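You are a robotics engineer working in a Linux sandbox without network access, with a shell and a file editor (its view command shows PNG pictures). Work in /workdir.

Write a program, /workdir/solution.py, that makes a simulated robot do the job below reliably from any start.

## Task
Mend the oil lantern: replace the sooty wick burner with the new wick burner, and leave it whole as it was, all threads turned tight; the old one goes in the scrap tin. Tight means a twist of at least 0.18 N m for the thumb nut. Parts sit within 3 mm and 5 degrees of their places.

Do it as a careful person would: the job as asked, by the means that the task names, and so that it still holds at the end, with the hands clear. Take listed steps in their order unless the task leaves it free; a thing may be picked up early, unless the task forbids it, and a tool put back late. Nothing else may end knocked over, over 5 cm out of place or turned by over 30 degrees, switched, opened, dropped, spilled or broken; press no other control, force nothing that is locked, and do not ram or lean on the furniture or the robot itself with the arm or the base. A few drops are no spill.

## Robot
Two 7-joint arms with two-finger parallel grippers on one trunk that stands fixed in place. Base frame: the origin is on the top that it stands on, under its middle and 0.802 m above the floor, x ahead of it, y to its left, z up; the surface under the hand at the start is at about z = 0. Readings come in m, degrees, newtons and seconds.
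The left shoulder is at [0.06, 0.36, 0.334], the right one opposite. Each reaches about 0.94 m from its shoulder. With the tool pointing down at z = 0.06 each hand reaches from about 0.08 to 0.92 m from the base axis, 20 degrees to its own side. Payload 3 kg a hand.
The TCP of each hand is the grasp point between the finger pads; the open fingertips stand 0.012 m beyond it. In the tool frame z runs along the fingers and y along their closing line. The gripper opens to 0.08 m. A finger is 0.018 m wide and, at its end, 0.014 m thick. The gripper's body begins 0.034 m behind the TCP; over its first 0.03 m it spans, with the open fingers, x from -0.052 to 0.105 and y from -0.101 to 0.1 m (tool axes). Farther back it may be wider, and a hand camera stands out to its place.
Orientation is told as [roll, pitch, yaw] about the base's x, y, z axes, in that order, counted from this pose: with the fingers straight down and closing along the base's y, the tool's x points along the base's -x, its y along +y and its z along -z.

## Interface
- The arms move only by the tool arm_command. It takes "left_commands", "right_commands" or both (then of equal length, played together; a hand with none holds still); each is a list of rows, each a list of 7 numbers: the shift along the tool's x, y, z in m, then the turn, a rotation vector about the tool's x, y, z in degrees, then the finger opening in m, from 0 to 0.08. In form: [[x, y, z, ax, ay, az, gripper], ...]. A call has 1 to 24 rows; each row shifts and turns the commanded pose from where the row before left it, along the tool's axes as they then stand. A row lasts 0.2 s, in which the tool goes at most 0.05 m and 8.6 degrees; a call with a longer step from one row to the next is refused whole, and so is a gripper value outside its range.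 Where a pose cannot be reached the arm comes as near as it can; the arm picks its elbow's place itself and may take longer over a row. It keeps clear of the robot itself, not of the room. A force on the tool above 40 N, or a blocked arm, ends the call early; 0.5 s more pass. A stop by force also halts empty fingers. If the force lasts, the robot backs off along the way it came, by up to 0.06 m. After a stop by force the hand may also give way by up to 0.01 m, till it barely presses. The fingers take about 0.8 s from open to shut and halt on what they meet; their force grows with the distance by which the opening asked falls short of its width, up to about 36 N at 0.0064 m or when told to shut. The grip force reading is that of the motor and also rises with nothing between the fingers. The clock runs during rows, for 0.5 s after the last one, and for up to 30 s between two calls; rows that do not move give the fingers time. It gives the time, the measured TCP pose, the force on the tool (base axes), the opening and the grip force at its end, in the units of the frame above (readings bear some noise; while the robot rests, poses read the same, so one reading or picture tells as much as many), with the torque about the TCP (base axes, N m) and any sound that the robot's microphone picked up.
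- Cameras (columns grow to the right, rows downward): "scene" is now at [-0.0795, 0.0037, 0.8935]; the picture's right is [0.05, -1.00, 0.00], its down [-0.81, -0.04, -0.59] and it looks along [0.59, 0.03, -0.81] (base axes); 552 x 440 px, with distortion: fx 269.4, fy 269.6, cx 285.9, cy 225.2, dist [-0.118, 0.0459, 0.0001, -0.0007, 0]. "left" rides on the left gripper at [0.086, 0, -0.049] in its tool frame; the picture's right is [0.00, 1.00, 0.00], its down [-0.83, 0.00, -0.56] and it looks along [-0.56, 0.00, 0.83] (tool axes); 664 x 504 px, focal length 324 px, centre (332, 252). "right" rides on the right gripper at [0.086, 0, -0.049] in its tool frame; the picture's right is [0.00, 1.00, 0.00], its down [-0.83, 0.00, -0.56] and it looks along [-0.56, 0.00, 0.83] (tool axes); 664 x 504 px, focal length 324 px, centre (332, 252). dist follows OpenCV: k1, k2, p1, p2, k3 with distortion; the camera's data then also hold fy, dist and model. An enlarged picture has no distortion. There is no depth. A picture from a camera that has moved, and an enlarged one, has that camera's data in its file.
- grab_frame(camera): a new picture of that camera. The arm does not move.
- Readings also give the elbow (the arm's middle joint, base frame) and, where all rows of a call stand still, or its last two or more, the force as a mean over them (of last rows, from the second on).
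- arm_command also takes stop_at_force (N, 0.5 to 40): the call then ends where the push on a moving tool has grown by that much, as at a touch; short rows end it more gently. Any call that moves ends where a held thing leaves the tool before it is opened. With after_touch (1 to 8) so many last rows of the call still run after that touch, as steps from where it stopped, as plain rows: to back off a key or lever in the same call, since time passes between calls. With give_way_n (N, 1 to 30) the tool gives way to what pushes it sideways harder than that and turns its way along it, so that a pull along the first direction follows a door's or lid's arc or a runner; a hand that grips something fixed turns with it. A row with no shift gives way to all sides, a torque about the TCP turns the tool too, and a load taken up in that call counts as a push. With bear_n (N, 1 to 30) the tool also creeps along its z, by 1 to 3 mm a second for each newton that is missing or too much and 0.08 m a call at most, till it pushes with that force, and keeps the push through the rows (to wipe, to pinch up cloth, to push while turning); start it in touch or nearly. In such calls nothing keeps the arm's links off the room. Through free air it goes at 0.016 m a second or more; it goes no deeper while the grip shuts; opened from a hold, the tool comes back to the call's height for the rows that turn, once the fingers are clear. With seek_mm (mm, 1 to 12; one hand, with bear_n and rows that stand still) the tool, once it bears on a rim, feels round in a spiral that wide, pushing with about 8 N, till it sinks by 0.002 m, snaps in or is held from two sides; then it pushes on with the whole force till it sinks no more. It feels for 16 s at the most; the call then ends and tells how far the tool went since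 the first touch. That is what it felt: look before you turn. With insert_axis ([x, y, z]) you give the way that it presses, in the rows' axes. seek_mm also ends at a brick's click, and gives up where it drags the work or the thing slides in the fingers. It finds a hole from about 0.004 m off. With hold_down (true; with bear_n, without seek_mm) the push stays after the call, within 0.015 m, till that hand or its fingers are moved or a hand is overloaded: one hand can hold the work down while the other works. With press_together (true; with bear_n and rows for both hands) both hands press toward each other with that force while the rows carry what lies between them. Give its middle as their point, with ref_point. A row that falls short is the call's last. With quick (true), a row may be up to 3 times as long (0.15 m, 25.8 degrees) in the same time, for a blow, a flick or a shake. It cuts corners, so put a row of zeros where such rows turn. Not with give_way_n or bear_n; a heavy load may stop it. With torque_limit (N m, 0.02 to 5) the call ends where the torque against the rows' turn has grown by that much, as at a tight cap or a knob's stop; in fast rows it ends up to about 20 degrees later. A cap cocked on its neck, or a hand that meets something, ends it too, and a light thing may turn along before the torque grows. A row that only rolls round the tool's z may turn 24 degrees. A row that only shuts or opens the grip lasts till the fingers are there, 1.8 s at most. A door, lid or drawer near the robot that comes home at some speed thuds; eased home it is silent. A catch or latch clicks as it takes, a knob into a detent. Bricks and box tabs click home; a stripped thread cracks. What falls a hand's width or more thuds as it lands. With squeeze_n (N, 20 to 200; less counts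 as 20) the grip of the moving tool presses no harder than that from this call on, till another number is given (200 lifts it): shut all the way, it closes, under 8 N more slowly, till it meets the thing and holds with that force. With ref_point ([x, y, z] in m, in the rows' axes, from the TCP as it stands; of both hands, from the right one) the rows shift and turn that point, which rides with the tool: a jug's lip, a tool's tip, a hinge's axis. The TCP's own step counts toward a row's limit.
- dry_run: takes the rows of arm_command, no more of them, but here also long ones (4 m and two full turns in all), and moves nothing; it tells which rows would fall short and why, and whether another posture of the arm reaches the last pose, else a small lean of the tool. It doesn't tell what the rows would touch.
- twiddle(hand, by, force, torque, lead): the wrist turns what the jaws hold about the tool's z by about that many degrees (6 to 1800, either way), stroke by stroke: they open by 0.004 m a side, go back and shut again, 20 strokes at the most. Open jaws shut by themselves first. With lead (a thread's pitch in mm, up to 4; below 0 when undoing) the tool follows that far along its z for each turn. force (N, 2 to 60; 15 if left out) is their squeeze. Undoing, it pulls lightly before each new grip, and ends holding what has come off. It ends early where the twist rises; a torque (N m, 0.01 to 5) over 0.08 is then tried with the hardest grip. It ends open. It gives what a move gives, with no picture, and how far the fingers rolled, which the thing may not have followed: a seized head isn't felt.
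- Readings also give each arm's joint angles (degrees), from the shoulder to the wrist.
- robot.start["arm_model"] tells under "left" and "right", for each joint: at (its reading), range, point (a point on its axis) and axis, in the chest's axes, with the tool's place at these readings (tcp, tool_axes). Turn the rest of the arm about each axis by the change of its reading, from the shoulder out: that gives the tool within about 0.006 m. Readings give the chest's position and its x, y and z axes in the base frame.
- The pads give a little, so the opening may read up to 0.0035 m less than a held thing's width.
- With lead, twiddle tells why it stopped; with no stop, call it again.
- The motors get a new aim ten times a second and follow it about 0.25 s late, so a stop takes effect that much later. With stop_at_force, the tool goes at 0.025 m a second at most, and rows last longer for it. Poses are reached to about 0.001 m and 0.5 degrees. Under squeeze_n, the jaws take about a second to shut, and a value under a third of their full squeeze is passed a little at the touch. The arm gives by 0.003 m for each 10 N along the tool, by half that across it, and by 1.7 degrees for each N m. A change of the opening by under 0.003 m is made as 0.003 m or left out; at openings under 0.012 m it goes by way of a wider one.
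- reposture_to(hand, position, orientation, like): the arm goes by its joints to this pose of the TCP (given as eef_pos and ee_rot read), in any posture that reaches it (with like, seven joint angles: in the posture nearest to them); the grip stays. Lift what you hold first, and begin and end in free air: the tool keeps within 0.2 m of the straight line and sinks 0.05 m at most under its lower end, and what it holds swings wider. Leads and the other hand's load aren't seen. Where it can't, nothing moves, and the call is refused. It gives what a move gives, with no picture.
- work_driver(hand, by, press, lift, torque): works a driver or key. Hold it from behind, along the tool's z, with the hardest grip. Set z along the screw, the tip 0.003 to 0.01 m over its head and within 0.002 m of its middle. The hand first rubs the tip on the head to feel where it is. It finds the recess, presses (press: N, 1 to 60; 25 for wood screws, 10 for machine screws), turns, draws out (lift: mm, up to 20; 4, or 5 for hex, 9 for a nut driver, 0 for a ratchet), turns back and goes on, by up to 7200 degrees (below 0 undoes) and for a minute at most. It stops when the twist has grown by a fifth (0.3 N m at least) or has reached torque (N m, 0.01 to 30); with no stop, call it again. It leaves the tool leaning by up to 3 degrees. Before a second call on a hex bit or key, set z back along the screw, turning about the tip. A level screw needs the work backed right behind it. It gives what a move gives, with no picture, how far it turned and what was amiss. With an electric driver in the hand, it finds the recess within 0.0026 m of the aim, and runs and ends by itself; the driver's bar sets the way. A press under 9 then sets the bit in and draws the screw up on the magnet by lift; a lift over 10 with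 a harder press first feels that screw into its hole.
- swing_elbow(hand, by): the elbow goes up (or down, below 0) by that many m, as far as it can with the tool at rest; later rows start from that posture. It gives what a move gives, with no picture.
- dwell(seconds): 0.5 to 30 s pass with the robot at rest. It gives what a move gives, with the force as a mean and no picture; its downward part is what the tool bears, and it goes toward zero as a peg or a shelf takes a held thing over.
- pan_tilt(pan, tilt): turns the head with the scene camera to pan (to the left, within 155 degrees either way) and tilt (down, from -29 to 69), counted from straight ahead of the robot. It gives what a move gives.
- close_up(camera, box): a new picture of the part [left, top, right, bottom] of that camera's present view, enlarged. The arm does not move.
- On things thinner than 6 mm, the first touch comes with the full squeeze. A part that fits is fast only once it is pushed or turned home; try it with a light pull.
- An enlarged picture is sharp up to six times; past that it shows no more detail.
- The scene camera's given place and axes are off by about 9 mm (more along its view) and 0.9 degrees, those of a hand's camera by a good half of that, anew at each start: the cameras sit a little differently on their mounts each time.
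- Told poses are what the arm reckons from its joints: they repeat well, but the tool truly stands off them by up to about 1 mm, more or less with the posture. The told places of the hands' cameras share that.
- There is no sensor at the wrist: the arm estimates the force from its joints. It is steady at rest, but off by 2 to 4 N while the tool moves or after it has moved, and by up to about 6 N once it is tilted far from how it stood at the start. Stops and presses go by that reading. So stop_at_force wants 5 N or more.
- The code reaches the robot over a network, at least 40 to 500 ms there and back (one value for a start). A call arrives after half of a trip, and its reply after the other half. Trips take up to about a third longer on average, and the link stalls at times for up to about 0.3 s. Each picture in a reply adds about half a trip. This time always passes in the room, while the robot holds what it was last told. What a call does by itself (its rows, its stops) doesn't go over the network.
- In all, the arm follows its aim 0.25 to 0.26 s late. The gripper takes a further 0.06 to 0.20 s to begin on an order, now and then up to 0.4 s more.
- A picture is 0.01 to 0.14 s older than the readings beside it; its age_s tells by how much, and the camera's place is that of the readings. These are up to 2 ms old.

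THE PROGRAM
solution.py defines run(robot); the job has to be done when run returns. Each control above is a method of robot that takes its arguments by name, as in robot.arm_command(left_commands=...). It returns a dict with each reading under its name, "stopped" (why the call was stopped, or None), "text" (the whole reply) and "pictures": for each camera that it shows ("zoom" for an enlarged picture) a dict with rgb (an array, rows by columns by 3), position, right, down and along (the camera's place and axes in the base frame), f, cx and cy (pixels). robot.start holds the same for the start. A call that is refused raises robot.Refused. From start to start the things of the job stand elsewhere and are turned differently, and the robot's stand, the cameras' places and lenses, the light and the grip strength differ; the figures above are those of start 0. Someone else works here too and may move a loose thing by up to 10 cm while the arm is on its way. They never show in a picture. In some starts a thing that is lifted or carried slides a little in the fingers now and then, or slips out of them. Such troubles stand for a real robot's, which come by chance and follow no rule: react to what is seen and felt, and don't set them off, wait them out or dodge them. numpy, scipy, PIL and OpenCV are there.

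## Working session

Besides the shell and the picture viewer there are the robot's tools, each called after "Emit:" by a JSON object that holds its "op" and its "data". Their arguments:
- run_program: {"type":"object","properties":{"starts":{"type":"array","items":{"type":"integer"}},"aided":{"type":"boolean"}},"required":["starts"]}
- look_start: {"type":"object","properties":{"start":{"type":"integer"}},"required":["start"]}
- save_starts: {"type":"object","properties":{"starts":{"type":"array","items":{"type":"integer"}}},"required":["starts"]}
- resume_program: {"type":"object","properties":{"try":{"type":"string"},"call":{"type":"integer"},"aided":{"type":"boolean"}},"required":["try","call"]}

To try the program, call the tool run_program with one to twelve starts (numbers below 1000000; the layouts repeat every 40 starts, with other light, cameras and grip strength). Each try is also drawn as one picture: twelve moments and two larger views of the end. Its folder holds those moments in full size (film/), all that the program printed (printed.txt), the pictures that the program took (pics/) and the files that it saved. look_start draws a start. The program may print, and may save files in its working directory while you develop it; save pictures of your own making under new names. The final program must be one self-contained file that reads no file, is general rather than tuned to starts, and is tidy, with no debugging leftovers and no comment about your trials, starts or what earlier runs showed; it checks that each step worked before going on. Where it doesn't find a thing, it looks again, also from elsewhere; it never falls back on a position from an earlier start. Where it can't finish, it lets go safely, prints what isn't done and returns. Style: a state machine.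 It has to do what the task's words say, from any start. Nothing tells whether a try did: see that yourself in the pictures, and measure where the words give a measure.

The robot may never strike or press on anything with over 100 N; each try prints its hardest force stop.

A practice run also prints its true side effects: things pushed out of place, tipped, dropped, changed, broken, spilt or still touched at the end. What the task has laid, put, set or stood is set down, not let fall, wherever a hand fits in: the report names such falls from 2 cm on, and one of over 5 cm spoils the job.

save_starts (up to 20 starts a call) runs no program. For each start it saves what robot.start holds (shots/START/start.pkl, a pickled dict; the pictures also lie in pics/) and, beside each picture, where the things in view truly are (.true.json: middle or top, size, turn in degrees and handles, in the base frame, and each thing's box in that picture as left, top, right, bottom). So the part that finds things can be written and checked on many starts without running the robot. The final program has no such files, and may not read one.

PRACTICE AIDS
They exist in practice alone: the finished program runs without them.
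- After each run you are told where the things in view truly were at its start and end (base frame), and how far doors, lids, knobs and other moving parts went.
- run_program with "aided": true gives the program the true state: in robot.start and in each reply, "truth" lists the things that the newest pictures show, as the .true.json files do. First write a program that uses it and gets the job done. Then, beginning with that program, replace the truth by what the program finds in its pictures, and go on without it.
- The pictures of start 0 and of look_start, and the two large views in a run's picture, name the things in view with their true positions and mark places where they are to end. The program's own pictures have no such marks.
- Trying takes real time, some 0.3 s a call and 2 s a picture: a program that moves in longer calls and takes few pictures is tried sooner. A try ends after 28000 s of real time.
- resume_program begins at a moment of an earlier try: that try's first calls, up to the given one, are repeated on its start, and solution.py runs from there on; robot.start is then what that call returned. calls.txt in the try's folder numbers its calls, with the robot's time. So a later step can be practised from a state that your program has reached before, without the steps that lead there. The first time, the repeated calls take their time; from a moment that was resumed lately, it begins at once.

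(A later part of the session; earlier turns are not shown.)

```bash
cd /workdir; sed -n 860,1310p dev/core.py
```

```text
        if stopped:
            raise Setback("the hand was stopped on its way")

    def rise(self, pace=0.04):
        if self.hand.aim[2, 3] < self.travel_height() - 0.002:
            self.go(raised(self.hand.aim, self.travel_height() - self.hand.aim[2, 3]), pace)

    def travel(self, target):
        """Goes up, across over the top of the lantern, and down to the target."""
        self.rise()
        self.go(raised(target, max(self.travel_height() - target[2, 3], 0)))
        if target[2, 3] < self.travel_height() - 0.001:
            self.go(target)

    def check_grip(self):
        thing = self.held
        if thing and ("left the tool" in str(self.hand.reply["stopped"]) or self.hand.width < 0.45 * thing.kind.width):
            self.held, thing.pose, thing.astray = None, self.hand.pose @ self.grasp, True
            raise Setback(f"the {thing.name} slipped out of the fingers")

    def pinch(self, thing):
        width = self.hand.grip(0.0, squeeze_n=thing.kind.squeeze)
        if abs(width - thing.kind.width) > (0.5 * thing.kind.width if thing.astray else 0.004):
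            raise Setback(f"the fingers did not close on the {thing.name}")
        return width

    def take(self, thing, pose, target):
        """Brings the open fingers round the thing at this pose, takes hold of it and lifts it."""
        self.go(target, 0.005, stop_at_force=8)
        self.pinch(thing)
        self.now_holding(thing, pose)
        self.go(self.hand.aim @ rigid((0, 0, 0.05 if thing.astray else 0.02)), 0.003, stop_at_force=12)
        self.rise(0.01)

    def now_holding(self, thing, pose):
        if thing.kind is not HOOD and not thing.astray:
            pose = stance(pose[:3, 3], yaw_of(self.hand.pose))
        self.held, self.grasp = thing, inv(self.hand.pose) @ pose
        thing.pose, thing.fitted = pose, False

    def lower(self, target, beyond=0.002):
        """Lowers the held thing till it bears, twice if that was early; tells how far above the target that was."""
        for _ in range(2):
            self.hand.press(self.hand.aim[2, 3] - target[2, 3] + beyond, 5)
            self.check_grip()
            short = self.hand.pose[2, 3] - target[2, 3]
            if short < 0.0015:
                break
        return short

    def set_down(self, target, floor):
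        """Sets the held thing down by touch, on a floor at this height, with the hand over this target."""
        thing = self.held
        gap = min(lowest(thing.kind.shape, target @ self.grasp), target[2, 3] - 0.015) - floor
        target = raised(target, -gap)
        self.travel(raised(target, 0.045))
        self.go(raised(target, 0.014), 0.005, stop_at_force=8)
        if self.lower(target, 0.008) > 0.012:
            raise Setback(f"something is in the way of the {thing.name}")
        pose = self.hand.pose @ self.grasp
        thing.pose = pose if thing.astray else stance((*pose[:2, 3], floor), yaw_of(pose))
        self.let_go()

    def open_fingers(self):
        self.hand.row_to(raised(self.hand.aim, max(self.hand.pose[2, 3] - self.hand.aim[2, 3], 0)))
        self.hand.grip(self.held.kind.gap)
        self.held = None

    def let_go(self):
        kind = self.held.kind
        self.open_fingers()
        self.go(raised(self.hand.aim, kind.height - kind.grip + 0.035), 0.01)

    def holding_at(self, pose, yaw):
        """The pose of the hand, at about this yaw, that brings the held thing to that upright pose."""
        return stance(pose[:3, 3], yaw + 90 * round(yaw_of(self.grasp) / 90)) @ inv(self.grasp)

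    def hover_at_seat(self, thing, turn=0):
        """Brings the hand over a thing's seat and checks where the lantern is; gives the yaw to work at.

        With something in it, the hand goes a little farther, so that the camera sees past that.
        """
        bench, beyond = self.bench, rigid((0.025 + 0.3 * thing.kind.height if self.held else 0, 0, 0))
        for _ in range(3):
            self.travel(stance((*bench.seat_of(thing)[:2, 3], self.travel_height()), bench.seat_yaw(thing) + turn) @ beyond)
            view = self.look()
            if self.held:
                self.see_held(view)
            if self.see_lantern(view) < 0.004:
                return bench.seat_yaw(thing) + turn
        raise Setback("the lantern does not keep still")

    def feel_in(self, target, lead_in):
        """Tries the held thing on its seat at one spot after another; tells whether it went in."""
        for offset in PECKS:
            above = rigid(offset) @ raised(target, lead_in + 0.004)
            if self.hand.aim[2, 3] < above[2, 3]:
                self.go(raised(self.hand.aim, above[2, 3] - self.hand.aim[2, 3]), 0.002)
            self.go(raised(above, 0.001), 0.002, stop_at_force=8)
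            short = self.lower(target)
            if short < min(0.45 * lead_in, 0.003):
                return True
            if short > lead_in + 0.003:
                break
        return False

    # ---- working a nut

    def centre_on(self, nut, turn):
        """Measures the nut on its stud and brings the open fingers round it, at this turn from the line of the posts."""
        for _ in range(3):
            view = self.look()
            self.see_lantern(view)
            pose = self.see_seated(nut, [view])
            target = stance(pose[:3, 3] + (0, 0, NUT.grip), self.bench.seat_yaw(nut) + turn)
            if self.hand.aim[2, 3] - target[2, 3] < 0.01:
                self.go(target, 0.005)
                return pose
            self.go(target, 0.005, stop_at_force=8)
        raise Setback(f"the fingers do not get round the {nut.name}")

    def stroke(self, nut, angle, **options):
        start = yaw_of(self.hand.aim)
        self.pinch(nut)
        self.hand.roll(angle)
        if options:
            self.hand.send(**options)
        self.roll_back(start)

    def roll_back(self, yaw):
        self.hand.gap = NUT.gap
        self.hand.row()
        self.hand.roll(yaw - yaw_of(self.hand.aim))
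        self.hand.send()

    def comes_free(self, nut, pose):
        """Lifts the nut a little. If the lantern comes along, it puts both back."""
        self.pinch(nut)
        self.hand.roll(STROKE / 2)
        self.hand.send()
        self.see_lantern(self.look())
        start, lantern = self.hand.aim, self.bench.lantern
        self.hand.move(raised(start, 0.004), 0.001)
        seen = fit([self.look()], self.bench.lantern_shape(), lantern, TURNING, (6, 4, 3, 2))
        if norm((seen.pose - lantern)[:2, 3]) < 0.0015:
            self.now_holding(nut, raised(pose, 0.004))
            return True
        self.hand.move(start, 0.001)
        self.roll_back(yaw_of(start) - STROKE / 2)
        return False

    def twist(self):
        """Rolls the hand on by a small step; gives the torque that the wrist then reads."""
        self.hand.roll(-STROKE / 9, 5)
        self.hand.send()
        return self.hand.reading("wrist_torque")[2]

    def turn_till_tight(self, nut, idle):
        """Makes one stroke in small steps, bearing down so that the lantern stays put.

        The nut is tight once the wrist feels the twist and the nut holds against the hand, that is,
        once its knurls force the jaws apart or it takes the lantern along.
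        """
        before, twists, widths = yaw_of(self.bench.lantern), [], [self.pinch(nut)]
        self.hand.row_to(raised(self.hand.aim, -0.0025))
        for _ in range(9):
            twists.append(self.twist() - idle)
            widths.append(self.hand.width)
            if max(twists) > 0.75 * TIGHT:
                self.see_lantern(self.look())
                holds = widths[-1] - min(widths) > 0.0005 or before - yaw_of(self.bench.lantern) > 2.5
                if holds and max(twists) > TIGHT:
                    return True
        return False

    # ---- states of the job

    def survey(self):
        bench = self.bench
        Hand(self.robot, "left").move(stance(IDLE_PLACE))
        self.travel(stance(SURVEY_PLACES[0]))
        self.mount, self.grey = np.eye(4), grey_of(self.robot.grab_frame(camera="right")["pictures"]["right"])
        self.overview = self.look_over_table()
        guesses = [stance((x, y, LEVEL), yaw) for x in (0.52, 0.62, 0.72) for y in ticks(0.2, 0.1) - 0.15 for yaw in ticks(12, 3)]
        board = locate(self.overview, BOARD, guesses, lattice(ticks(0.05, 0.01), ticks(0.05, 0.01)), TURNING, blur=5)
        bench.board = board.pose
        view = self.overview[self.visits[State.SURVEY] % len(self.overview)]
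        lantern = search([view], bench.lantern_shape(), bench.all_over(), np.arange(-20, 160, 15), blur=5)
        if board.quality < 0.1 or lantern.quality < 0.25:
            raise Setback("cannot find the lantern on the board")
        bench.lantern = lantern.pose
        return State.CALIBRATE

    def calibrate(self):
        """Finds where the camera really sits on the hand, from views of the lantern all round."""
        bench, shape, views = self.bench, self.bench.lantern_shape(), []
        for yaw, aside, height in ((-20, 0.06, 0.29), (40, -0.06, 0.29), (110, 0.06, 0.27), (190, -0.05, 0.27),
                                   (160, 0, 0.23), (85, 0, 0.23), (10, 0, 0.23)):
            self.travel(bench.leaning(np.r_[bench.lantern[:2, 3] + aside * unit(yaw + 90), height], yaw))
            views.append(self.look())
            if len(views) == 1:
                bench.lantern = search(views, shape, [bench.lantern[:3, 3]], yaw_of(bench.lantern) + ticks(10, 5)).pose
        seen = fit(views, shape, bench.lantern, TURNING, (30, 30, 20, 15, 10, 6, 4, 3, 2, 2), (0.01,) * 3 + (1,) * 3)
        if seen.quality < 0.7:
            raise Setback("the views of the lantern do not agree")
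        bench.lantern, self.mount = seen.pose, inv(views[0].told) @ views[0].camera
        return State.TAKE_STOCK

    def take_stock(self):
        """Finds the tin, the new burner and the bare parts of the board, and allots the parking spots."""
        bench, views = self.bench, self.overview
        for view in views:
            view.camera = view.told @ self.mount
        bench.board = fit(views, BOARD, bench.board, TURNING, (12, 8, 4, 2)).pose
        cells = carry(bench.board, lattice(*(ticks(half - 0.015, 0.005) for half in BOARD_HALF)))
        bare = np.zeros(len(cells), bool)
        for view in views:
            pixels = view.pixels(cells)
            bare |= view.shows(pixels) & (sample(view.cue("grey"), pixels[:, None])[:, 0] > 0.7)
            for part in bench.lantern_shape():
                view.screen(carry(bench.lantern, part.points))
        tin = search(views, TIN, bench.all_over(), np.arange(0, 180, 15), blur=5)
        if tin.quality < 0.3:
            raise Setback("cannot find the scrap tin")
        new = search(views, NEW_BURNER.shape, bench.all_over())
        bench.tin, bench.new.pose, bench.clutter = tin.pose, new.pose, cells[~bare, :2]
        for thing in (bench.chimney, bench.hood, *bench.nuts):
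            thing.spot = bench.free_spot(thing)
        return State.NEXT_TASK

    def next_task(self):
        if not self.tasks:
            return State.FIND_LANTERN if self.lantern_lost else State.INSPECT
        thing, goal = self.tasks[0]
        if not self.held and self.hand.gap != thing.kind.gap:
            self.hand.grip(thing.kind.gap)
        if self.lantern_lost:
            return State.FIND_LANTERN
        if self.held:
            return State.STAND_UP if thing.astray and goal is not State.SCRAP else goal
        if thing.astray:
            return State.HUNT
        if not thing.fitted:
            return State.PICK_UP
        if thing.kind is NUT:
            return State.SCREW_DOWN if goal is State.FIT else State.UNSCREW
        return self.task_done() if goal is State.FIT else State.TAKE_OFF

    def unscrew(self):
        nut, goal = self.tasks[0]
        self.hover_at_seat(nut, -STROKE / 2)
        spare = 0
        for _ in range(24):
            pose = self.centre_on(nut, -STROKE / 2)
            spare += nut.rise > THREAD_LENGTH - 0.0007
            if spare > 3 and self.comes_free(nut, pose):
                self.go(raised(self.hand.aim, 0.01), 0.002, stop_at_force=12)
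                self.rise(0.01)
                return goal
            for _ in range(2):
                self.stroke(nut, STROKE)
        raise Setback(f"the {nut.name} does not come loose")

    def take_off(self):
        thing, goal = self.tasks[0]
        yaw = self.hover_at_seat(thing)
        seat = self.bench.seat_of(thing)
        self.take(thing, seat, stance(seat[:3, 3] + (0, 0, thing.kind.grip), yaw))
        return goal

    def pick_up(self):
        bench, (thing, goal) = self.bench, self.tasks[0]
        self.see_standing(thing, self.look_at(thing.pose[:3, 3], bench.pick_yaw(thing)))
        if not bench.stands_free(thing):
            return State.RETRIEVE
        yaw = bench.pick_yaw(thing)
        self.travel(stance(thing.pose[:3, 3] + (0, 0, thing.kind.height + 0.035), yaw))
        if self.see_standing(thing, self.look()) > 0.008:
            raise Setback(f"the {thing.name} has been moved")
        self.take(thing, thing.pose, stance(thing.pose[:3, 3] + (0, 0, thing.kind.grip), yaw))
        return goal

    def park(self):
        thing = self.held
        thing.spot = self.bench.free_spot(thing)
        self.set_down(self.holding_at(rigid(thing.spot), self.bench.best_yaw(thing.spot, thing)), LEVEL)
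        self.see_standing(thing, self.look())
        return self.task_done()

    def scrap(self):
        bench, old = self.bench, self.held
        places = bench.tin[:3, 3] + lattice(ticks(0.1, 0.1), ticks(0.1, 0.1))
        views = [self.look_at(bench.tin[:3, 3], bench.bearing(bench.tin[:3, 3]))]
        if self.visits[State.SCRAP] > 1:
            views, places = views + self.look_over_table(), bench.all_over()
        seen = search(views, TIN, places, np.arange(0, 180, 15), blur=5)
        if seen.quality < 0.3:
            raise Setback("cannot find the scrap tin")
        bench.tin = seen.pose
        yaw = bench.best_yaw(bench.tin[:3, 3], old, [yaw_of(bench.tin) + 90])
        self.set_down(bench.leaning(bench.tin[:3, 3], yaw), LEVEL + TIN_FLOOR)
        if old.astray:
            return State.HUNT
        self.see_standing(old, self.look())
        return self.task_done() if bench.is_in_tin(old) else State.HUNT

    def fit(self):
        thing, bench = self.held, self.bench
        is_nut, lead_in = thing.kind is NUT, thing.kind.lead_in
        thing.rise = THREAD_LENGTH * is_nut
        yaw = self.hover_at_seat(thing, STROKE / 2 * is_nut)
        target = self.holding_at(bench.seat_of(thing), yaw)
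        self.go(raised(target, self.hand.aim[2, 3] - target[2, 3]))
        self.go(raised(target, lead_in + 0.012), 0.005, stop_at_force=8)
        if not self.feel_in(target, lead_in):
            thing.astray = self.visits[State.FIT] % 2 == 0  # every other time, it is taken afresh
            raise Setback(f"the {thing.name} does not go into its place")
        thing.fitted = True
        if is_nut:
            axis = (self.hand.aim @ self.grasp)[:3, 3]
            for _ in range(12):
                self.hand.row_to(rigid(axis, (0, 0, -STROKE / 12)) @ rigid(-axis) @ self.hand.aim)
            self.hand.send()
            self.open_fingers()
            self.roll_back(yaw)
            return State.SCREW_DOWN
        self.let_go()
        if thing is not bench.chimney:  # the glass does not show against the base; the hood's seating proves it
            self.see_seated(thing, [self.look()])
        return self.task_done()

    def screw_down(self):
        nut = self.tasks[0].thing
        if norm(self.hand.aim[:3, 3] - self.bench.seat_of(nut)[:3, 3]) > 0.025:
            self.hover_at_seat(nut, STROKE / 2)
        rises = []
        while len(rises) < 5 or rises[-5] - rises[-1] > 0.0008:
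            self.centre_on(nut, STROKE / 2)
            rises.append(nut.rise)
            if nut.rise < 0.001:
                return State.TIGHTEN
            for _ in range(2):
                self.stroke(nut, -STROKE, torque_limit=0.35)
        if nut.rise < 0.002:
            return State.TIGHTEN
        print(f"The {nut.name} does not run down its thread, so it is started again.")
        return State.UNSCREW

    def tighten(self):
        nut, start = self.tasks[0].thing, yaw_of(self.hand.aim)
        idle = np.mean([self.twist() for _ in range(9)])
        self.roll_back(start)
        for _ in range(10):
            tight = self.turn_till_tight(nut, idle)
            self.hand.grip(NUT.gap)
            self.roll_back(start)
            self.centre_on(nut, STROKE / 2)
            if tight and nut.rise < 0.002:
                self.rise(0.01)
                nut.rise = 0.0
                return self.task_done()
        raise Setback(f"the {nut.name} does not tighten")

    def inspect(self):
        bench = self.bench
        views = [self.look_at(bench.lantern[:3, 3], yaw) for yaw in bench.within_wrist(bench.lantern[:3, 3], [yaw_of(bench.lantern) + 90])]
        self.see_lantern(views[0])
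        for thing in (bench.hood, *bench.nuts):
            if abs(self.see_seated(thing, views) - bench.lantern @ thing.seat)[:3, 3].max() > 0.003:
                raise Setback(f"the {thing.name} does not sit in its place")
        self.travel(stance(SURVEY_PLACES[0]))
        print("The lantern is mended.")
        return State.DONE

    # ---- states for putting things right

    def find_lantern(self):
        bench = self.bench
        seen = search(self.look_over_table(), bench.lantern_shape(), bench.all_over(), yaw_of(bench.lantern) + ticks(75, 15), blur=5)
        if seen.quality < 0.3:
            raise Setback("cannot find the lantern")
        bench.lantern, self.lantern_lost = seen.pose, False
        return State.NEXT_TASK

    def hunt(self):
        """Looks for a stray thing around its last place, then all over the table, and sees how it lies."""
        bench, (thing, goal) = self.bench, self.tasks[0]
        thing.astray, place, turn = True, np.r_[thing.pose[:2, 3], LEVEL], -15 * (self.visits[State.HUNT] % 3)
        self.rise()
        views = self.look_around(place, turn)
        seen = self.see_fallen(thing, views, place + lattice((-0.05, 0.05), (-0.05, 0.05)), range(0, 181, 30))
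        if seen.quality < 0.8 * thing.kind.sure:
            views += self.look_over_table()
            lead = self.see_fallen(thing, views, bench.all_over(0.1) - (0, 0, LEVEL / 2), (0, 90)).pose
            place = np.r_[points_of(thing.kind.shape, lead).mean(0)[:2], LEVEL]
            seen = self.see_fallen(thing, self.look_around(place, turn), [place, place - (0, 0, LEVEL)], range(0, 181, 30))
            if seen.quality < 0.8 * thing.kind.sure:
                self.false_leads.append(points_of(thing.kind.shape, lead).mean(0))
                raise Setback(f"cannot find the {thing.name}")
        thing.pose = seen.pose
        if bench.is_seated(thing):
            thing.fitted, thing.astray = True, False
            thing.rise = max(thing.pose[2, 3] - (bench.lantern @ thing.seat)[2, 3], 0) * (thing.kind is NUT)
            return State.NEXT_TASK
        if goal is State.SCRAP and bench.is_in_tin(thing):
            return self.task_done()
        if not bench.stands_free(thing):
            return State.RETRIEVE
        thing.pose, thing.astray = stance((*thing.pose[:2, 3], LEVEL), yaw_of(thing.pose)), False
        return self.task_done() if goal is State.PARK else State.PICK_UP

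    def retrieve(self):
        thing = self.tasks[0].thing
        thing.astray = True
        target = self.bench.way_to_take(thing)
        self.travel(raised(target @ rigid((0, 0, 0.05)), 0.03))
        self.go(target @ rigid((0, 0, 0.05)), 0.005, stop_at_force=8)
        self.take(thing, thing.pose, target)
        return State.NEXT_TASK

    def stand_up(self):
        """Sets a stray thing down in the open: upright if the grip allows it, else so that the next grip will."""
        spot, yaw = self.bench.turning_place(self.held)
        pitch, _ = best_pitch(self.grasp)
        top = (stance((0, 0, 0), pitch=pitch) @ self.grasp)[:3, 2]
        if top[2] < 0.5 and abs(pitch) < 35:
            yaw = self.bench.bearing(spot) + (yaw - self.bench.bearing(spot) - heading_of(-top) + 135) % 360 - 135
            yaw = np.clip(yaw, self.bench.bearing(spot) - 100, self.bench.bearing(spot) + 190)
        self.set_down(stance(spot, yaw, pitch), LEVEL)
        return State.HUNT

    def give_up(self):
        for thing, goal in self.tasks:
            print(f"Not done: {goal.name.lower()} the {thing.name}.")
        if not self.tasks:
            print("Not done: the lantern did not pass the last look.")
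        if self.held:
            self.set_down(stance(self.bench.free_spot(self.held), 0, best_pitch(self.grasp)[0]), LEVEL)
        self.hand.grip(max(self.hand.gap, self.hand.width + 0.012) if self.hand.width < 0.068 else FULLY_OPEN)
        self.travel(stance(SURVEY_PLACES[0]))
        return State.DONE


def run(robot):
    Job(robot).run()
```

```bash
cd /workdir; cat dev/hook.py dev/mk.sh dev/ex.sh dev/res.py dev/lg.sh dev/tz.py dev/ov.py
```

```text
# ======== dev hooks ========
import pickle as _pk, time as _tm, traceback as _tb
np.set_printoptions(precision=4, suppress=True, linewidth=220)
_LOG = open('log.txt', 'w')
_S = dict(n=0, truth=None, recs=[], t=0.0)
def _log(*a): print(*a, file=_LOG, flush=True)
_print = print
def print(*a, **k):
    _print(*a, **k)
    if 'file' not in k: _print('!!!!', *a, file=_LOG, flush=True)
def _fmt(p): return f"({p[0,3]*1000:.1f},{p[1,3]*1000:.1f},{p[2,3]*1000:.1f}) y{angles(p)[0]:.1f} p{angles(p)[1]:.1f} r{angles(p)[2]:.1f}"
_SH = {'lantern base': 'L', 'new wick burner': 'new', 'glass chimney': 'ch', 'lantern hood': 'hd', 'thumb nut': 'n', 'sooty wick burner': 'old', 'scrap tin': 'tin'}
class _Proxy:
    def __init__(s, r): s._r = r; s.start = r.start; s.Refused = r.Refused; s.last = {}
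    def __getattr__(s, name):
        f = getattr(s._r, name)
        def call(**k):
            rep = f(**k); _S['n'] += 1
            if name in ('grab_frame', 'close_up'):
                for p in rep['pictures'].values(): p['n'] = _S['n']
                if 'truth' in rep:
                    _log(f"#{_S['n']} T", ' '.join(f"{_SH[t['name']]}({t['centre'][0]*1000:.0f},{t['centre'][1]*1000:.0f},{t['foot_top_z'][0]*1000:.0f} y{t['yaw']:.0f}{' t%d' % t['tilt'] if t['tilt'] else ''})" for t in rep['truth'] if t['name'] in _SH and 'centre' in t))
                else: _log(f"#{_S['n']} pic")
            else:
                _S['t'] = rep['time_s']
                if name != 'arm_command': _log(f"#{_S['n']} {name} {k} F{rep.get('right_mean force')} T{rep['right_wrist_torque']}")
            return rep
        return call
_vi = View.__init__
def _view_init(s, picture, hand, mount, grey):
    _vi(s, picture, hand, mount, grey); s.n = picture.get('n', 0); s.grey = grey; s.off = np.array(picture['position']) - s.told[:3, 3]
View.__init__ = _view_init
_send = Hand.send
def _send2(s, **o):
    aim = s.aim.copy(); n = len(s.rows); r = _send(s, **o); rep = s.reply
    extra = ' | '.join(l for l in rep['text'].split('\n') if not l.startswith(('chest', 'head', 'left', 'right', 'time', 'stops so far')))
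    _log(f"#{_S['n']} {rep['time_s']:.0f}s {s.side[0]} {n}r {_fmt(aim)} e{np.round((s.pose-aim)[:3,3]*1000,1)} {np.round(angles(s.pose)-angles(aim),1)} F{s.reading('ft_force')} Tz{s.reading('wrist_torque')[2]} w{s.reading('width')*1000:.1f}/{s.gap*1000:.0f} {' '.join(f'{k[:4]}{v}' for k, v in o.items())} {extra.replace('(right hand)', '')[:110]}")
    return r
Hand.send = _send2
_depth = [0]
def _wrapfit(f, name):
    def g(views, shape, *a, **k):
        _depth[0] += 1; t0 = _tm.process_time()
        try: r = f(views, shape, *a, **k)
        finally: _depth[0] -= 1
        if not _depth[0]:
            who = _tb.extract_stack()[-2].name; extra = f' tilt{tilt_of(r.pose):.0f} head{heading_of(r.pose[:3,2]):.0f} mid{np.round(points_of(shape, r.pose).mean(0)*1000)}' if who == 'see_fallen' else ''
            _log(f"    [{len(_S['recs'])}] {who}.{name} {[v.n for v in views]} {_fmt(r.pose)} q{r.quality:.2f} {_tm.process_time()-t0:.1f}s{extra}")
            _S['recs'].append(dict(who=who, name=name, views=[dict(n=v.n, camera=v.camera, told=v.told, hand=v.hand, off=v.off, grey=v.grey, screens=[h.corners for h in v.screens]) for v in views], shape=[tuple(p) for p in shape], args=a, kw=k, pose=r.pose, q=r.quality))
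        return r
    return g
fit = _wrapfit(fit, 'fit'); locate = _wrapfit(locate, 'locate'); search = _wrapfit(search, 'search')
_RESUME = None; _SNAPS = {}
def _snap(s, name):
    import copy
    pick = lambda o: {k: v for k, v in vars(o).items() if isinstance(v, (np.ndarray, float, int)) or k in ('offsets', 'false_leads')}
    th = s.bench.things
    _SNAPS[_S['n']] = copy.deepcopy(dict(state=name, job=pick(s), bench=pick(s.bench), things=[{k: v for k, v in vars(t).items() if k != 'kind'} for t in th],
        tasks=[(th.index(t), g.name) for t, g in s.tasks], held=th.index(s.held) if s.held else None, aim=s.hand.aim, gap=s.hand.gap))
def _restore(s):
    global _RESUME
    d, _RESUME = _RESUME, None
    th = s.bench.things
    vars(s).update(d['job']); vars(s.bench).update(d['bench'])
    for t, v in zip(th, d['things']): vars(t).update(v)
    s.tasks = [Task(th[i], State[g]) for i, g in d['tasks']]
    s.held = None if d['held'] is None else th[d['held']]
    s.hand.aim, s.hand.gap = d['aim'], d['gap']
    return _first(s, State[d['state'].upper()])
def _first(s, state): return state
def _wrapstate(name):
    f = getattr(Job, name)
    def g(s):
        _log(f"== {name.upper()} {s.tasks[0].thing.name if s.tasks else ''} t={_S['t']:.0f} call {_S['n']}")
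        if name == 'survey' and _RESUME: return _restore(s)
        _snap(s, name)
        r = f(s)
        if name == 'calibrate': _log('mount', _fmt(s.mount))
        if name == 'take_stock': _log('spots', [t.spot for t in s.bench.things], 'clutter', len(s.bench.clutter))
        return r
    setattr(Job, name, g)
for _st in State:
    if _st is not State.DONE: _wrapstate(_st.name.lower())
_sh = Job.see_held
def _sh2(s, *a, **k):
    r = _sh(s, *a, **k); _log('      grasp', _fmt(s.grasp)); return r
Job.see_held = _sh2
def run(robot):
    try: Job(_Proxy(robot)).run()
    except Exception:
        _log(_tb.format_exc()); raise
    finally: _pk.dump(_S['recs'], open('recs.pkl', 'wb')); _pk.dump(_SNAPS, open('snaps.pkl', 'wb'))
#!/bin/sh
cd /workdir/dev && cat core.py hook.py > ../solution.py && python3 -m py_compile ../solution.py && echo built
#!/bin/sh
cd /workdir/dev && cat core.py hook.py $1 > ../solution.py && python3 -m py_compile ../solution.py && echo built
# res.py run call [extra.py]: build a solution.py that goes on from the snapshot at that call
import sys,glob,pickle,base64,py_compile
run=sorted(glob.glob(f'/workdir/runs/{sys.argv[1]}*'))[0]
d=pickle.load(open(run+'/snaps.pkl','rb'))[int(sys.argv[2])]
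t=open('/workdir/dev/core.py').read()+open('/workdir/dev/hook.py').read()
t+=f"\nimport base64\n_RESUME=_pk.loads(base64.b64decode({base64.b64encode(pickle.dumps(d))!r}))\n"
if len(sys.argv)>3: t+=open(sys.argv[3]).read()
open('/workdir/solution.py','w').write(t);py_compile.compile('/workdir/solution.py',doraise=True);print('built',d['state'])
#!/bin/bash
# lg.sh run 'state regex' nlines [occurrence] [truth filter]
f=$(ls -d /workdir/runs/$1*|head -1)/log.txt
n=$(grep -nE "$2" $f | sed -n "${4:-1}p" | cut -d: -f1)
sed -n "$((n-${6:-0})),$((n+$3))p" $f | python3 -c "
import sys,re
keep='${5:-}'.split(',')
for l in sys.stdin:
    l=l.rstrip()
    m=re.match(r'(#\d+ T) (.*)',l)
    if m and keep!=['']: l=m[1]+' '+' '.join(x for x in re.findall(r'\w+\(.*?\)',m[2]) if x.split('(')[0] in keep)
    l=re.sub(r'the force on the tool changed.*','force',l).replace('stopped in ','').replace(' p0.0 r0.0','').replace(' p-0.0 r0.0','').replace(' p0.0 r-0.0','').replace(' p-0.0 r-0.0','')
    print(re.sub(r'(?<=[\[ ]) +','',l)[:190])
"
import sys,re,glob
for r in sys.argv[1:]:
    f=glob.glob(f'/workdir/runs/{r}*')[0]+'/log.txt'
    on=False; line=''
    print('---',r)
    for l in open(f):
        if l.startswith('=='):
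            if on and line: print(line); line=''
            on=l.startswith('== TIGHTEN')
            if on: print(l.strip())
            continue
        if not on: continue
        if l.startswith('!!!!'): print(l.strip())
        m=re.match(r'#\d+ T (.*)',l)
        if m:
            print(line,'=>',' '.join(x for x in re.findall(r'\w+\(.*?\)',m[1]) if x.split('(')[0] in('L',) or (x[0]=='n' and ',15' in x))); line=''
            continue
        m=re.search(r'\] \[ *(\S+) .*Tz(\S+) w(\S+)/(\d+)',l)
        if m: line+=(f' {m[2]}({m[1]},{m[3][1:]})' if m[4]=='0' else f' [{m[2]}]')
# overlay recorded fits: python3 ov.py run cols scale rec[,rec..]   (rec or rec:viewindex, or pN for a bare picture)
import sys,json,glob,pickle,cv2,numpy as np
from core import *
sys.path.insert(0,'/workdir')
from mont import mont
np.set_printoptions(precision=4,suppress=True,linewidth=200)
LENS0=np.array([[0,0.8271,0.562,-0.086],[1,0,0,0],[0,0.562,-0.8271,0.049],[0,0,0,1]])
def rundir(r): return sorted(glob.glob(f'/workdir/runs/{r}*'))[0]
def picture(run,n):
    ns=[int(l.split()[0]) for l in open(run+'/calls.txt') if 'grab_frame' in l or 'close_up' in l]
    F=[x for x in sorted(glob.glob(f'{run}/pics/*.png'),key=lambda x:int(x.split('/')[-1].split('_')[0])) if not x.split('/')[-1].startswith('000')]
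    assert len(ns)==len(F),(len(ns),len(F))
    f=F[ns.index(n)]
    p=json.load(open(f[:-3]+'json'));p['rgb']=cv2.imread(f)[:,:,::-1];return p
def mkview(run,d):
    v=View(picture(run,d['n']),d['hand'] if 'hand' in d else d['told']@inv(LENS0),inv(d['told'])@d['camera'],d['grey']);v.screens=[Hull(c) for c in d['screens']];return v
def recs(run): return pickle.load(open(run+'/recs.pkl','rb'))
def draw(v,shape,pose,scale=2,label=''):
    im=cv2.resize((np.clip(v.rgb*185,0,255)).astype(np.uint8)[:,:,::-1],None,fx=scale,fy=scale,interpolation=cv2.INTER_CUBIC)
    for cue,X,N in v.outline(shape,pose):
        f=v.pixels(carry(pose,X));o,s=v.edges(cue,f,N,2)
        for p,oo,ss in zip(f,o,s):
            cv2.circle(im,tuple(np.round(((p+.5)*scale-.5)*8).astype(int)),12,(0,0,255) if not ss else (255,0,255) if abs(oo)>1.2 else (255,255,0),-1,cv2.LINE_AA,3)
    cv2.putText(im,label,(8,36),0,1.1,(0,255,255),2)
    return im
if __name__=='__main__':
    ims=[]
    for spec in sys.argv[3:]:
        r,items=spec.split('/');run=rundir(r);R=recs(run)
        for it in items.split(','):
            if it[0]=='p':
                im=cv2.resize(picture(run,int(it[1:]))['rgb'][:,:,::-1].copy(),None,fx=2,fy=2);cv2.putText(im,f'{r} {it}',(8,36),0,1.1,(0,255,255),2);ims.append(im);continue
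            i,k=(it.split(':')+['0'])[:2];rec=R[int(i)];d=rec['views'][int(k)]
            ims.append(draw(mkview(run,d),[Part(*p) for p in rec['shape']],rec['pose'],label=f"{r} [{i}] {rec['who']} #{d['n']} q{rec['q']:.2f}"))
    mont(ims,'/workdir/v/m1.png',int(sys.argv[1]),float(sys.argv[2]))
```

```bash
cd /workdir; python3 dev/tz.py 030_start6 030_start12; grep -nE '^(==|!!!!)' runs/030_start6/log.txt; grep -nE '^(==|!!!!)' runs/030_start12/log.txt
```

```text
--- 030_start6
== TIGHTEN first thumb nut t=1102 call 570
 [0.03] [-0.04] [0.04] [0.03] [-0.02] [-0.1] [-0.04] [-0.12] [-0.03] [-0.08] -0.11(-0.4,3.8) 0.04(0.,3.8) -0.19(-0.2,3.8) 0.04(-0.1,3.8) 0.05(0.,3.8) 0.12(-0.2,3.8) -0.07(-0.2,3.8) -0.03(0.1,3.8) -0.08(0.,3.8) 0.13(0.1,3.8) => L(644,-77,10 y96) n(649,-129,155 y158)
 [0.08] [-0.14] => L(644,-77,10 y96) n(649,-129,155 y158)
 [-0.03] 0.0(-0.1,4.6) 0.09(0.2,4.6) 0.05(0.3,4.6) 0.07(0.2,4.2) 0.07(0.7,3.8) 0.22(1.,3.8) => L(644,-77,10 y96) n(649,-129,155 y129)
 0.27(1.,3.8) => L(647,-75,10 y91) n(649,-127,155 y121)
 [-0.05] [0.02] => L(647,-75,10 y91) n(649,-127,155 y121)
 [-0.02] [-0.17]
== TIGHTEN second thumb nut t=1312 call 709
 [0.04] [-0.04] [0.05] [0.03] [-0.06] [-0.02] [0.03] [-0.03] [0.01] [0.21] 0.16(-0.1,4.7) 0.0(0.1,4.7) -0.02(-0.2,4.7) -0.03(-0.2,4.7) 0.05(-0.1,4.7) -0.11(-0.3,4.7) 0.0(-0.2,4.7) 0.09(0.1,4.7) 0.04(-0.1,4.7) -0.04(0.,4.7) [-0.04] [0.19] => L(645,-73,10 y92) n(647,-125,155 y122) n(643,-21,156 y-9)
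 [0.1] 0.09(0.4,3.8) -0.02(-0.1,3.8) -0.07(0.3,3.8) 0.04(-0.,3.8) 0.08(0.2,3.8) -0.08(0.2,3.8) -0.14(0.2,3.8) 0.02(-0.,3.8) 0.07(0.1,3.8) -0.1(0.4,3.8) [-0.11] [0.08] => L(645,-73,10 y92) n(647,-125,155 y122) n(643,-21,156 y-98)
 [0.03] 0.0(0.3,4.7) -0.07(0.2,4.7) 0.02(0.4,4.7) 0.1(0.2,4.7) 0.05(0.2,4.7) -0.17(0.5,4.7) -0.17(0.4,4.7) 0.05(0.2,4.7) -0.02(0.4,4.7) 0.03(0.1,4.7) [0.02] [0.05] => L(645,-73,10 y92) n(647,-125,155 y122) n(643,-21,155 y171)
 [-0.07] -0.05(0.1,3.8) 0.06(0.3,3.8) 0.08(0.7,3.8) 0.28(0.8,3.8) => L(645,-73,10 y92) n(647,-125,155 y122) n(643,-21,155 y145)
 0.35(0.9,3.8) => L(645,-73,10 y92) n(647,-125,155 y122) n(643,-21,155 y137)
 0.28(0.8,4.6) => L(645,-73,10 y92) n(647,-125,155 y122) n(643,-21,155 y136)
 [0.03] [-0.05] => L(645,-73,10 y92) n(647,-125,155 y122) n(643,-21,155 y136)
 [-0.11] [-0.02]
--- 030_start12
== TIGHTEN first thumb nut t=934 call 478
 [0.12] [0.2] [0.06] [0.18] [0.02] [0.11] [0.1] [0.22] [0.07] [0.16] 0.14(-0.,4.6) 0.25(0.2,4.6) 0.09(-0.,4.6) 0.23(0.2,4.6) 0.31(0.1,4.6) => L(730,-118,10 y90) n(730,-170,156 y-174)
 0.23(0.1,4.6) => L(730,-118,10 y90) n(730,-170,156 y176)
 0.19(0.1,4.6) => L(730,-118,10 y90) n(730,-170,156 y166)
 0.17(0.2,4.6) => L(730,-118,10 y90) n(730,-170,156 y156)
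 0.15(0.1,4.6) => L(730,-118,10 y90) n(730,-170,155 y146)
 0.17(0.3,4.6) => L(730,-118,10 y90) n(730,-170,155 y136)
 [0.12] [0.16] => L(730,-118,10 y90) n(730,-170,155 y136)
 [0.13] 0.11(0.,3.6) 0.27(0.3,3.6) 0.25(0.4,3.6) 0.4(0.5,3.6) => L(730,-118,10 y90) n(730,-170,155 y108)
 0.52(0.9,3.8) => L(730,-118,10 y90) n(730,-170,155 y100)
 0.43(0.5,4.5) => L(730,-118,10 y90) n(730,-170,155 y100)
 [0.2] [0.04] => L(730,-118,10 y90) n(730,-170,155 y100)
 [0.14] [0.16]
== TIGHTEN second thumb nut t=1151 call 622
 [0.2] [0.1] [0.13] [0.23] [0.05] [0.07] [0.13] [0.21] [0.21] [0.12] 0.17(-0.1,3.6) 0.25(0.1,3.6) 0.2(0.2,3.6) 0.26(0.3,3.6) 0.25(0.1,3.6) 0.18(0.3,3.6) 0.09(0.3,3.6) 0.12(0.1,3.6) 0.1(0.4,3.6) 0.21(0.4,3.6) [0.19] [0.14] => L(728,-116,10 y92) n(729,-168,155 y101) n(726,-64,156 y10)
 [0.14] 0.15(0.,4.6) 0.22(0.,4.6) 0.25(0.,4.6) 0.26(0.2,4.6) 0.19(0.,4.6) 0.21(0.3,4.6) 0.21(0.,4.6) 0.16(0.,4.6) 0.26(0.3,4.6) 0.25(0.4,4.6) [0.25] [0.09] => L(728,-116,10 y91) n(729,-168,155 y101) n(726,-64,156 y-80)
 [0.14] 0.2(0.1,3.6) 0.23(-0.,3.6) 0.22(0.3,3.6) 0.11(0.3,3.6) 0.16(0.3,3.6) 0.2(0.2,3.6) 0.23(0.3,3.6) 0.23(0.4,3.6) 0.16(0.4,3.6) 0.12(0.2,3.6) [0.07] [0.25] => L(728,-116,10 y92) n(729,-168,155 y101) n(726,-64,155 y-170)
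 [0.2] 0.19(0.,4.6) 0.27(0.2,4.6) 0.36(0.5,4.5) => L(728,-116,10 y92) n(729,-168,155 y101) n(726,-64,155 y175)
 0.12(0.2,3.8) => L(728,-116,10 y91) n(729,-168,155 y101) n(726,-64,155 y175)
 0.22(0.8,3.6) => L(728,-116,10 y91) n(729,-168,155 y101) n(727,-64,155 y170)
 0.37(0.9,3.6) => L(728,-116,10 y91) n(729,-168,155 y101) n(727,-64,155 y161)
 0.47(0.8,4.1) => L(728,-116,10 y91) n(729,-168,155 y101) n(727,-64,155 y156)
 [0.11] [0.22] => L(728,-116,10 y91) n(729,-168,155 y101) n(727,-64,155 y156)
 [0.28] [0.1]
1:== SURVEY first thumb nut t=0 call 0
13:== CALIBRATE first thumb nut t=12 call 9
31:== TAKE_STOCK first thumb nut t=44 call 23
36:== NEXT_TASK first thumb nut t=44 call 23
38:== UNSCREW first thumb nut t=51 call 24
171:== PARK first thumb nut t=211 call 121
180:== NEXT_TASK second thumb nut t=227 call 128
181:== UNSCREW second thumb nut t=227 call 128
400:== PARK second thumb nut t=492 call 291
409:== NEXT_TASK hood t=510 call 298
411:== TAKE_OFF hood t=511 call 299
420:== PARK hood t=526 call 306
429:== NEXT_TASK chimney t=544 call 313
431:== TAKE_OFF chimney t=546 call 314
440:== PARK chimney t=564 call 321
449:== NEXT_TASK sooty burner t=580 call 328
451:== TAKE_OFF sooty burner t=583 call 329
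461:== SCRAP sooty burner t=604 call 337
473:== NEXT_TASK new burner t=624 call 346
474:== PICK_UP new burner t=624 call 346
483:!!!! PICK_UP: the new burner does not stand where it should
484:== NEXT_TASK new burner t=634 call 352
485:== HUNT new burner t=634 call 352
494:== RETRIEVE new burner t=650 call 359
502:== NEXT_TASK new burner t=678 call 366
503:== STAND_UP new burner t=678 call 366
510:== HUNT new burner t=695 call 372
520:== RETRIEVE new burner t=715 call 380
529:== NEXT_TASK new burner t=747 call 388
530:== STAND_UP new burner t=747 call 388
537:== HUNT new burner t=764 call 394
546:== PICK_UP new burner t=779 call 401
559:== FIT new burner t=808 call 411
575:== NEXT_TASK chimney t=831 call 421
577:== PICK_UP chimney t=833 call 422
590:== FIT chimney t=855 call 432
604:== NEXT_TASK hood t=878 call 441
606:== PICK_UP hood t=880 call 442
619:== FIT hood t=901 call 452
634:== NEXT_TASK first thumb nut t=920 call 461
636:== PICK_UP first thumb nut t=921 call 462
648:== FIT first thumb nut t=941 call 471
662:== SCREW_DOWN first thumb nut t=961 call 480
777:== TIGHTEN first thumb nut t=1102 call 570
824:== NEXT_TASK second thumb nut t=1149 call 609
825:== PICK_UP second thumb nut t=1149 call 609
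837:== FIT second thumb nut t=1171 call 618
851:== SCREW_DOWN second thumb nut t=1192 call 627
956:== TIGHTEN second thumb nut t=1312 call 709
1034:== NEXT_TASK  t=1393 call 775
1035:== INSPECT  t=1393 call 775
1047:!!!! The lantern is mended.
1:== SURVEY first thumb nut t=0 call 0
13:== CALIBRATE first thumb nut t=12 call 9
31:== TAKE_STOCK first thumb nut t=45 call 23
36:== NEXT_TASK first thumb nut t=45 call 23
38:== UNSCREW first thumb nut t=52 call 24
171:== PARK first thumb nut t=218 call 121
180:== NEXT_TASK second thumb nut t=235 call 128
181:== UNSCREW second thumb nut t=235 call 128
315:== PARK second thumb nut t=404 call 226
324:== NEXT_TASK hood t=421 call 233
326:== TAKE_OFF hood t=423 call 234
335:== PARK hood t=439 call 241
344:== NEXT_TASK chimney t=455 call 248
346:== TAKE_OFF chimney t=457 call 249
355:== PARK chimney t=475 call 256
364:== NEXT_TASK sooty burner t=491 call 263
366:== TAKE_OFF sooty burner t=494 call 264
376:== SCRAP sooty burner t=515 call 272
388:== NEXT_TASK new burner t=536 call 281
389:== PICK_UP new burner t=536 call 281
402:== FIT new burner t=560 call 291
418:== NEXT_TASK chimney t=584 call 301
420:== PICK_UP chimney t=586 call 302
433:== FIT chimney t=608 call 312
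447:== NEXT_TASK hood t=631 call 321
449:== PICK_UP hood t=634 call 322
462:== FIT hood t=655 call 332
467:!!!! FIT: cannot make out the hood in the fingers
468:== NEXT_TASK hood t=659 call 334
469:== STAND_UP hood t=659 call 334
479:== HUNT hood t=682 call 343
488:== PICK_UP hood t=697 call 350
500:== FIT hood t=732 call 359
516:== NEXT_TASK first thumb nut t=753 call 369
518:== PICK_UP first thumb nut t=754 call 370
530:== FIT first thumb nut t=775 call 379
544:== SCREW_DOWN first thumb nut t=796 call 388
659:== TIGHTEN first thumb nut t=934 call 478
717:== NEXT_TASK second thumb nut t=983 call 522
718:== PICK_UP second thumb nut t=983 call 522
730:== FIT second thumb nut t=1005 call 531
744:== SCREW_DOWN second thumb nut t=1026 call 540
849:== TIGHTEN second thumb nut t=1151 call 622
932:== NEXT_TASK  t=1235 call 691
933:== INSPECT  t=1235 call 691
945:!!!! The lantern is mended.
```

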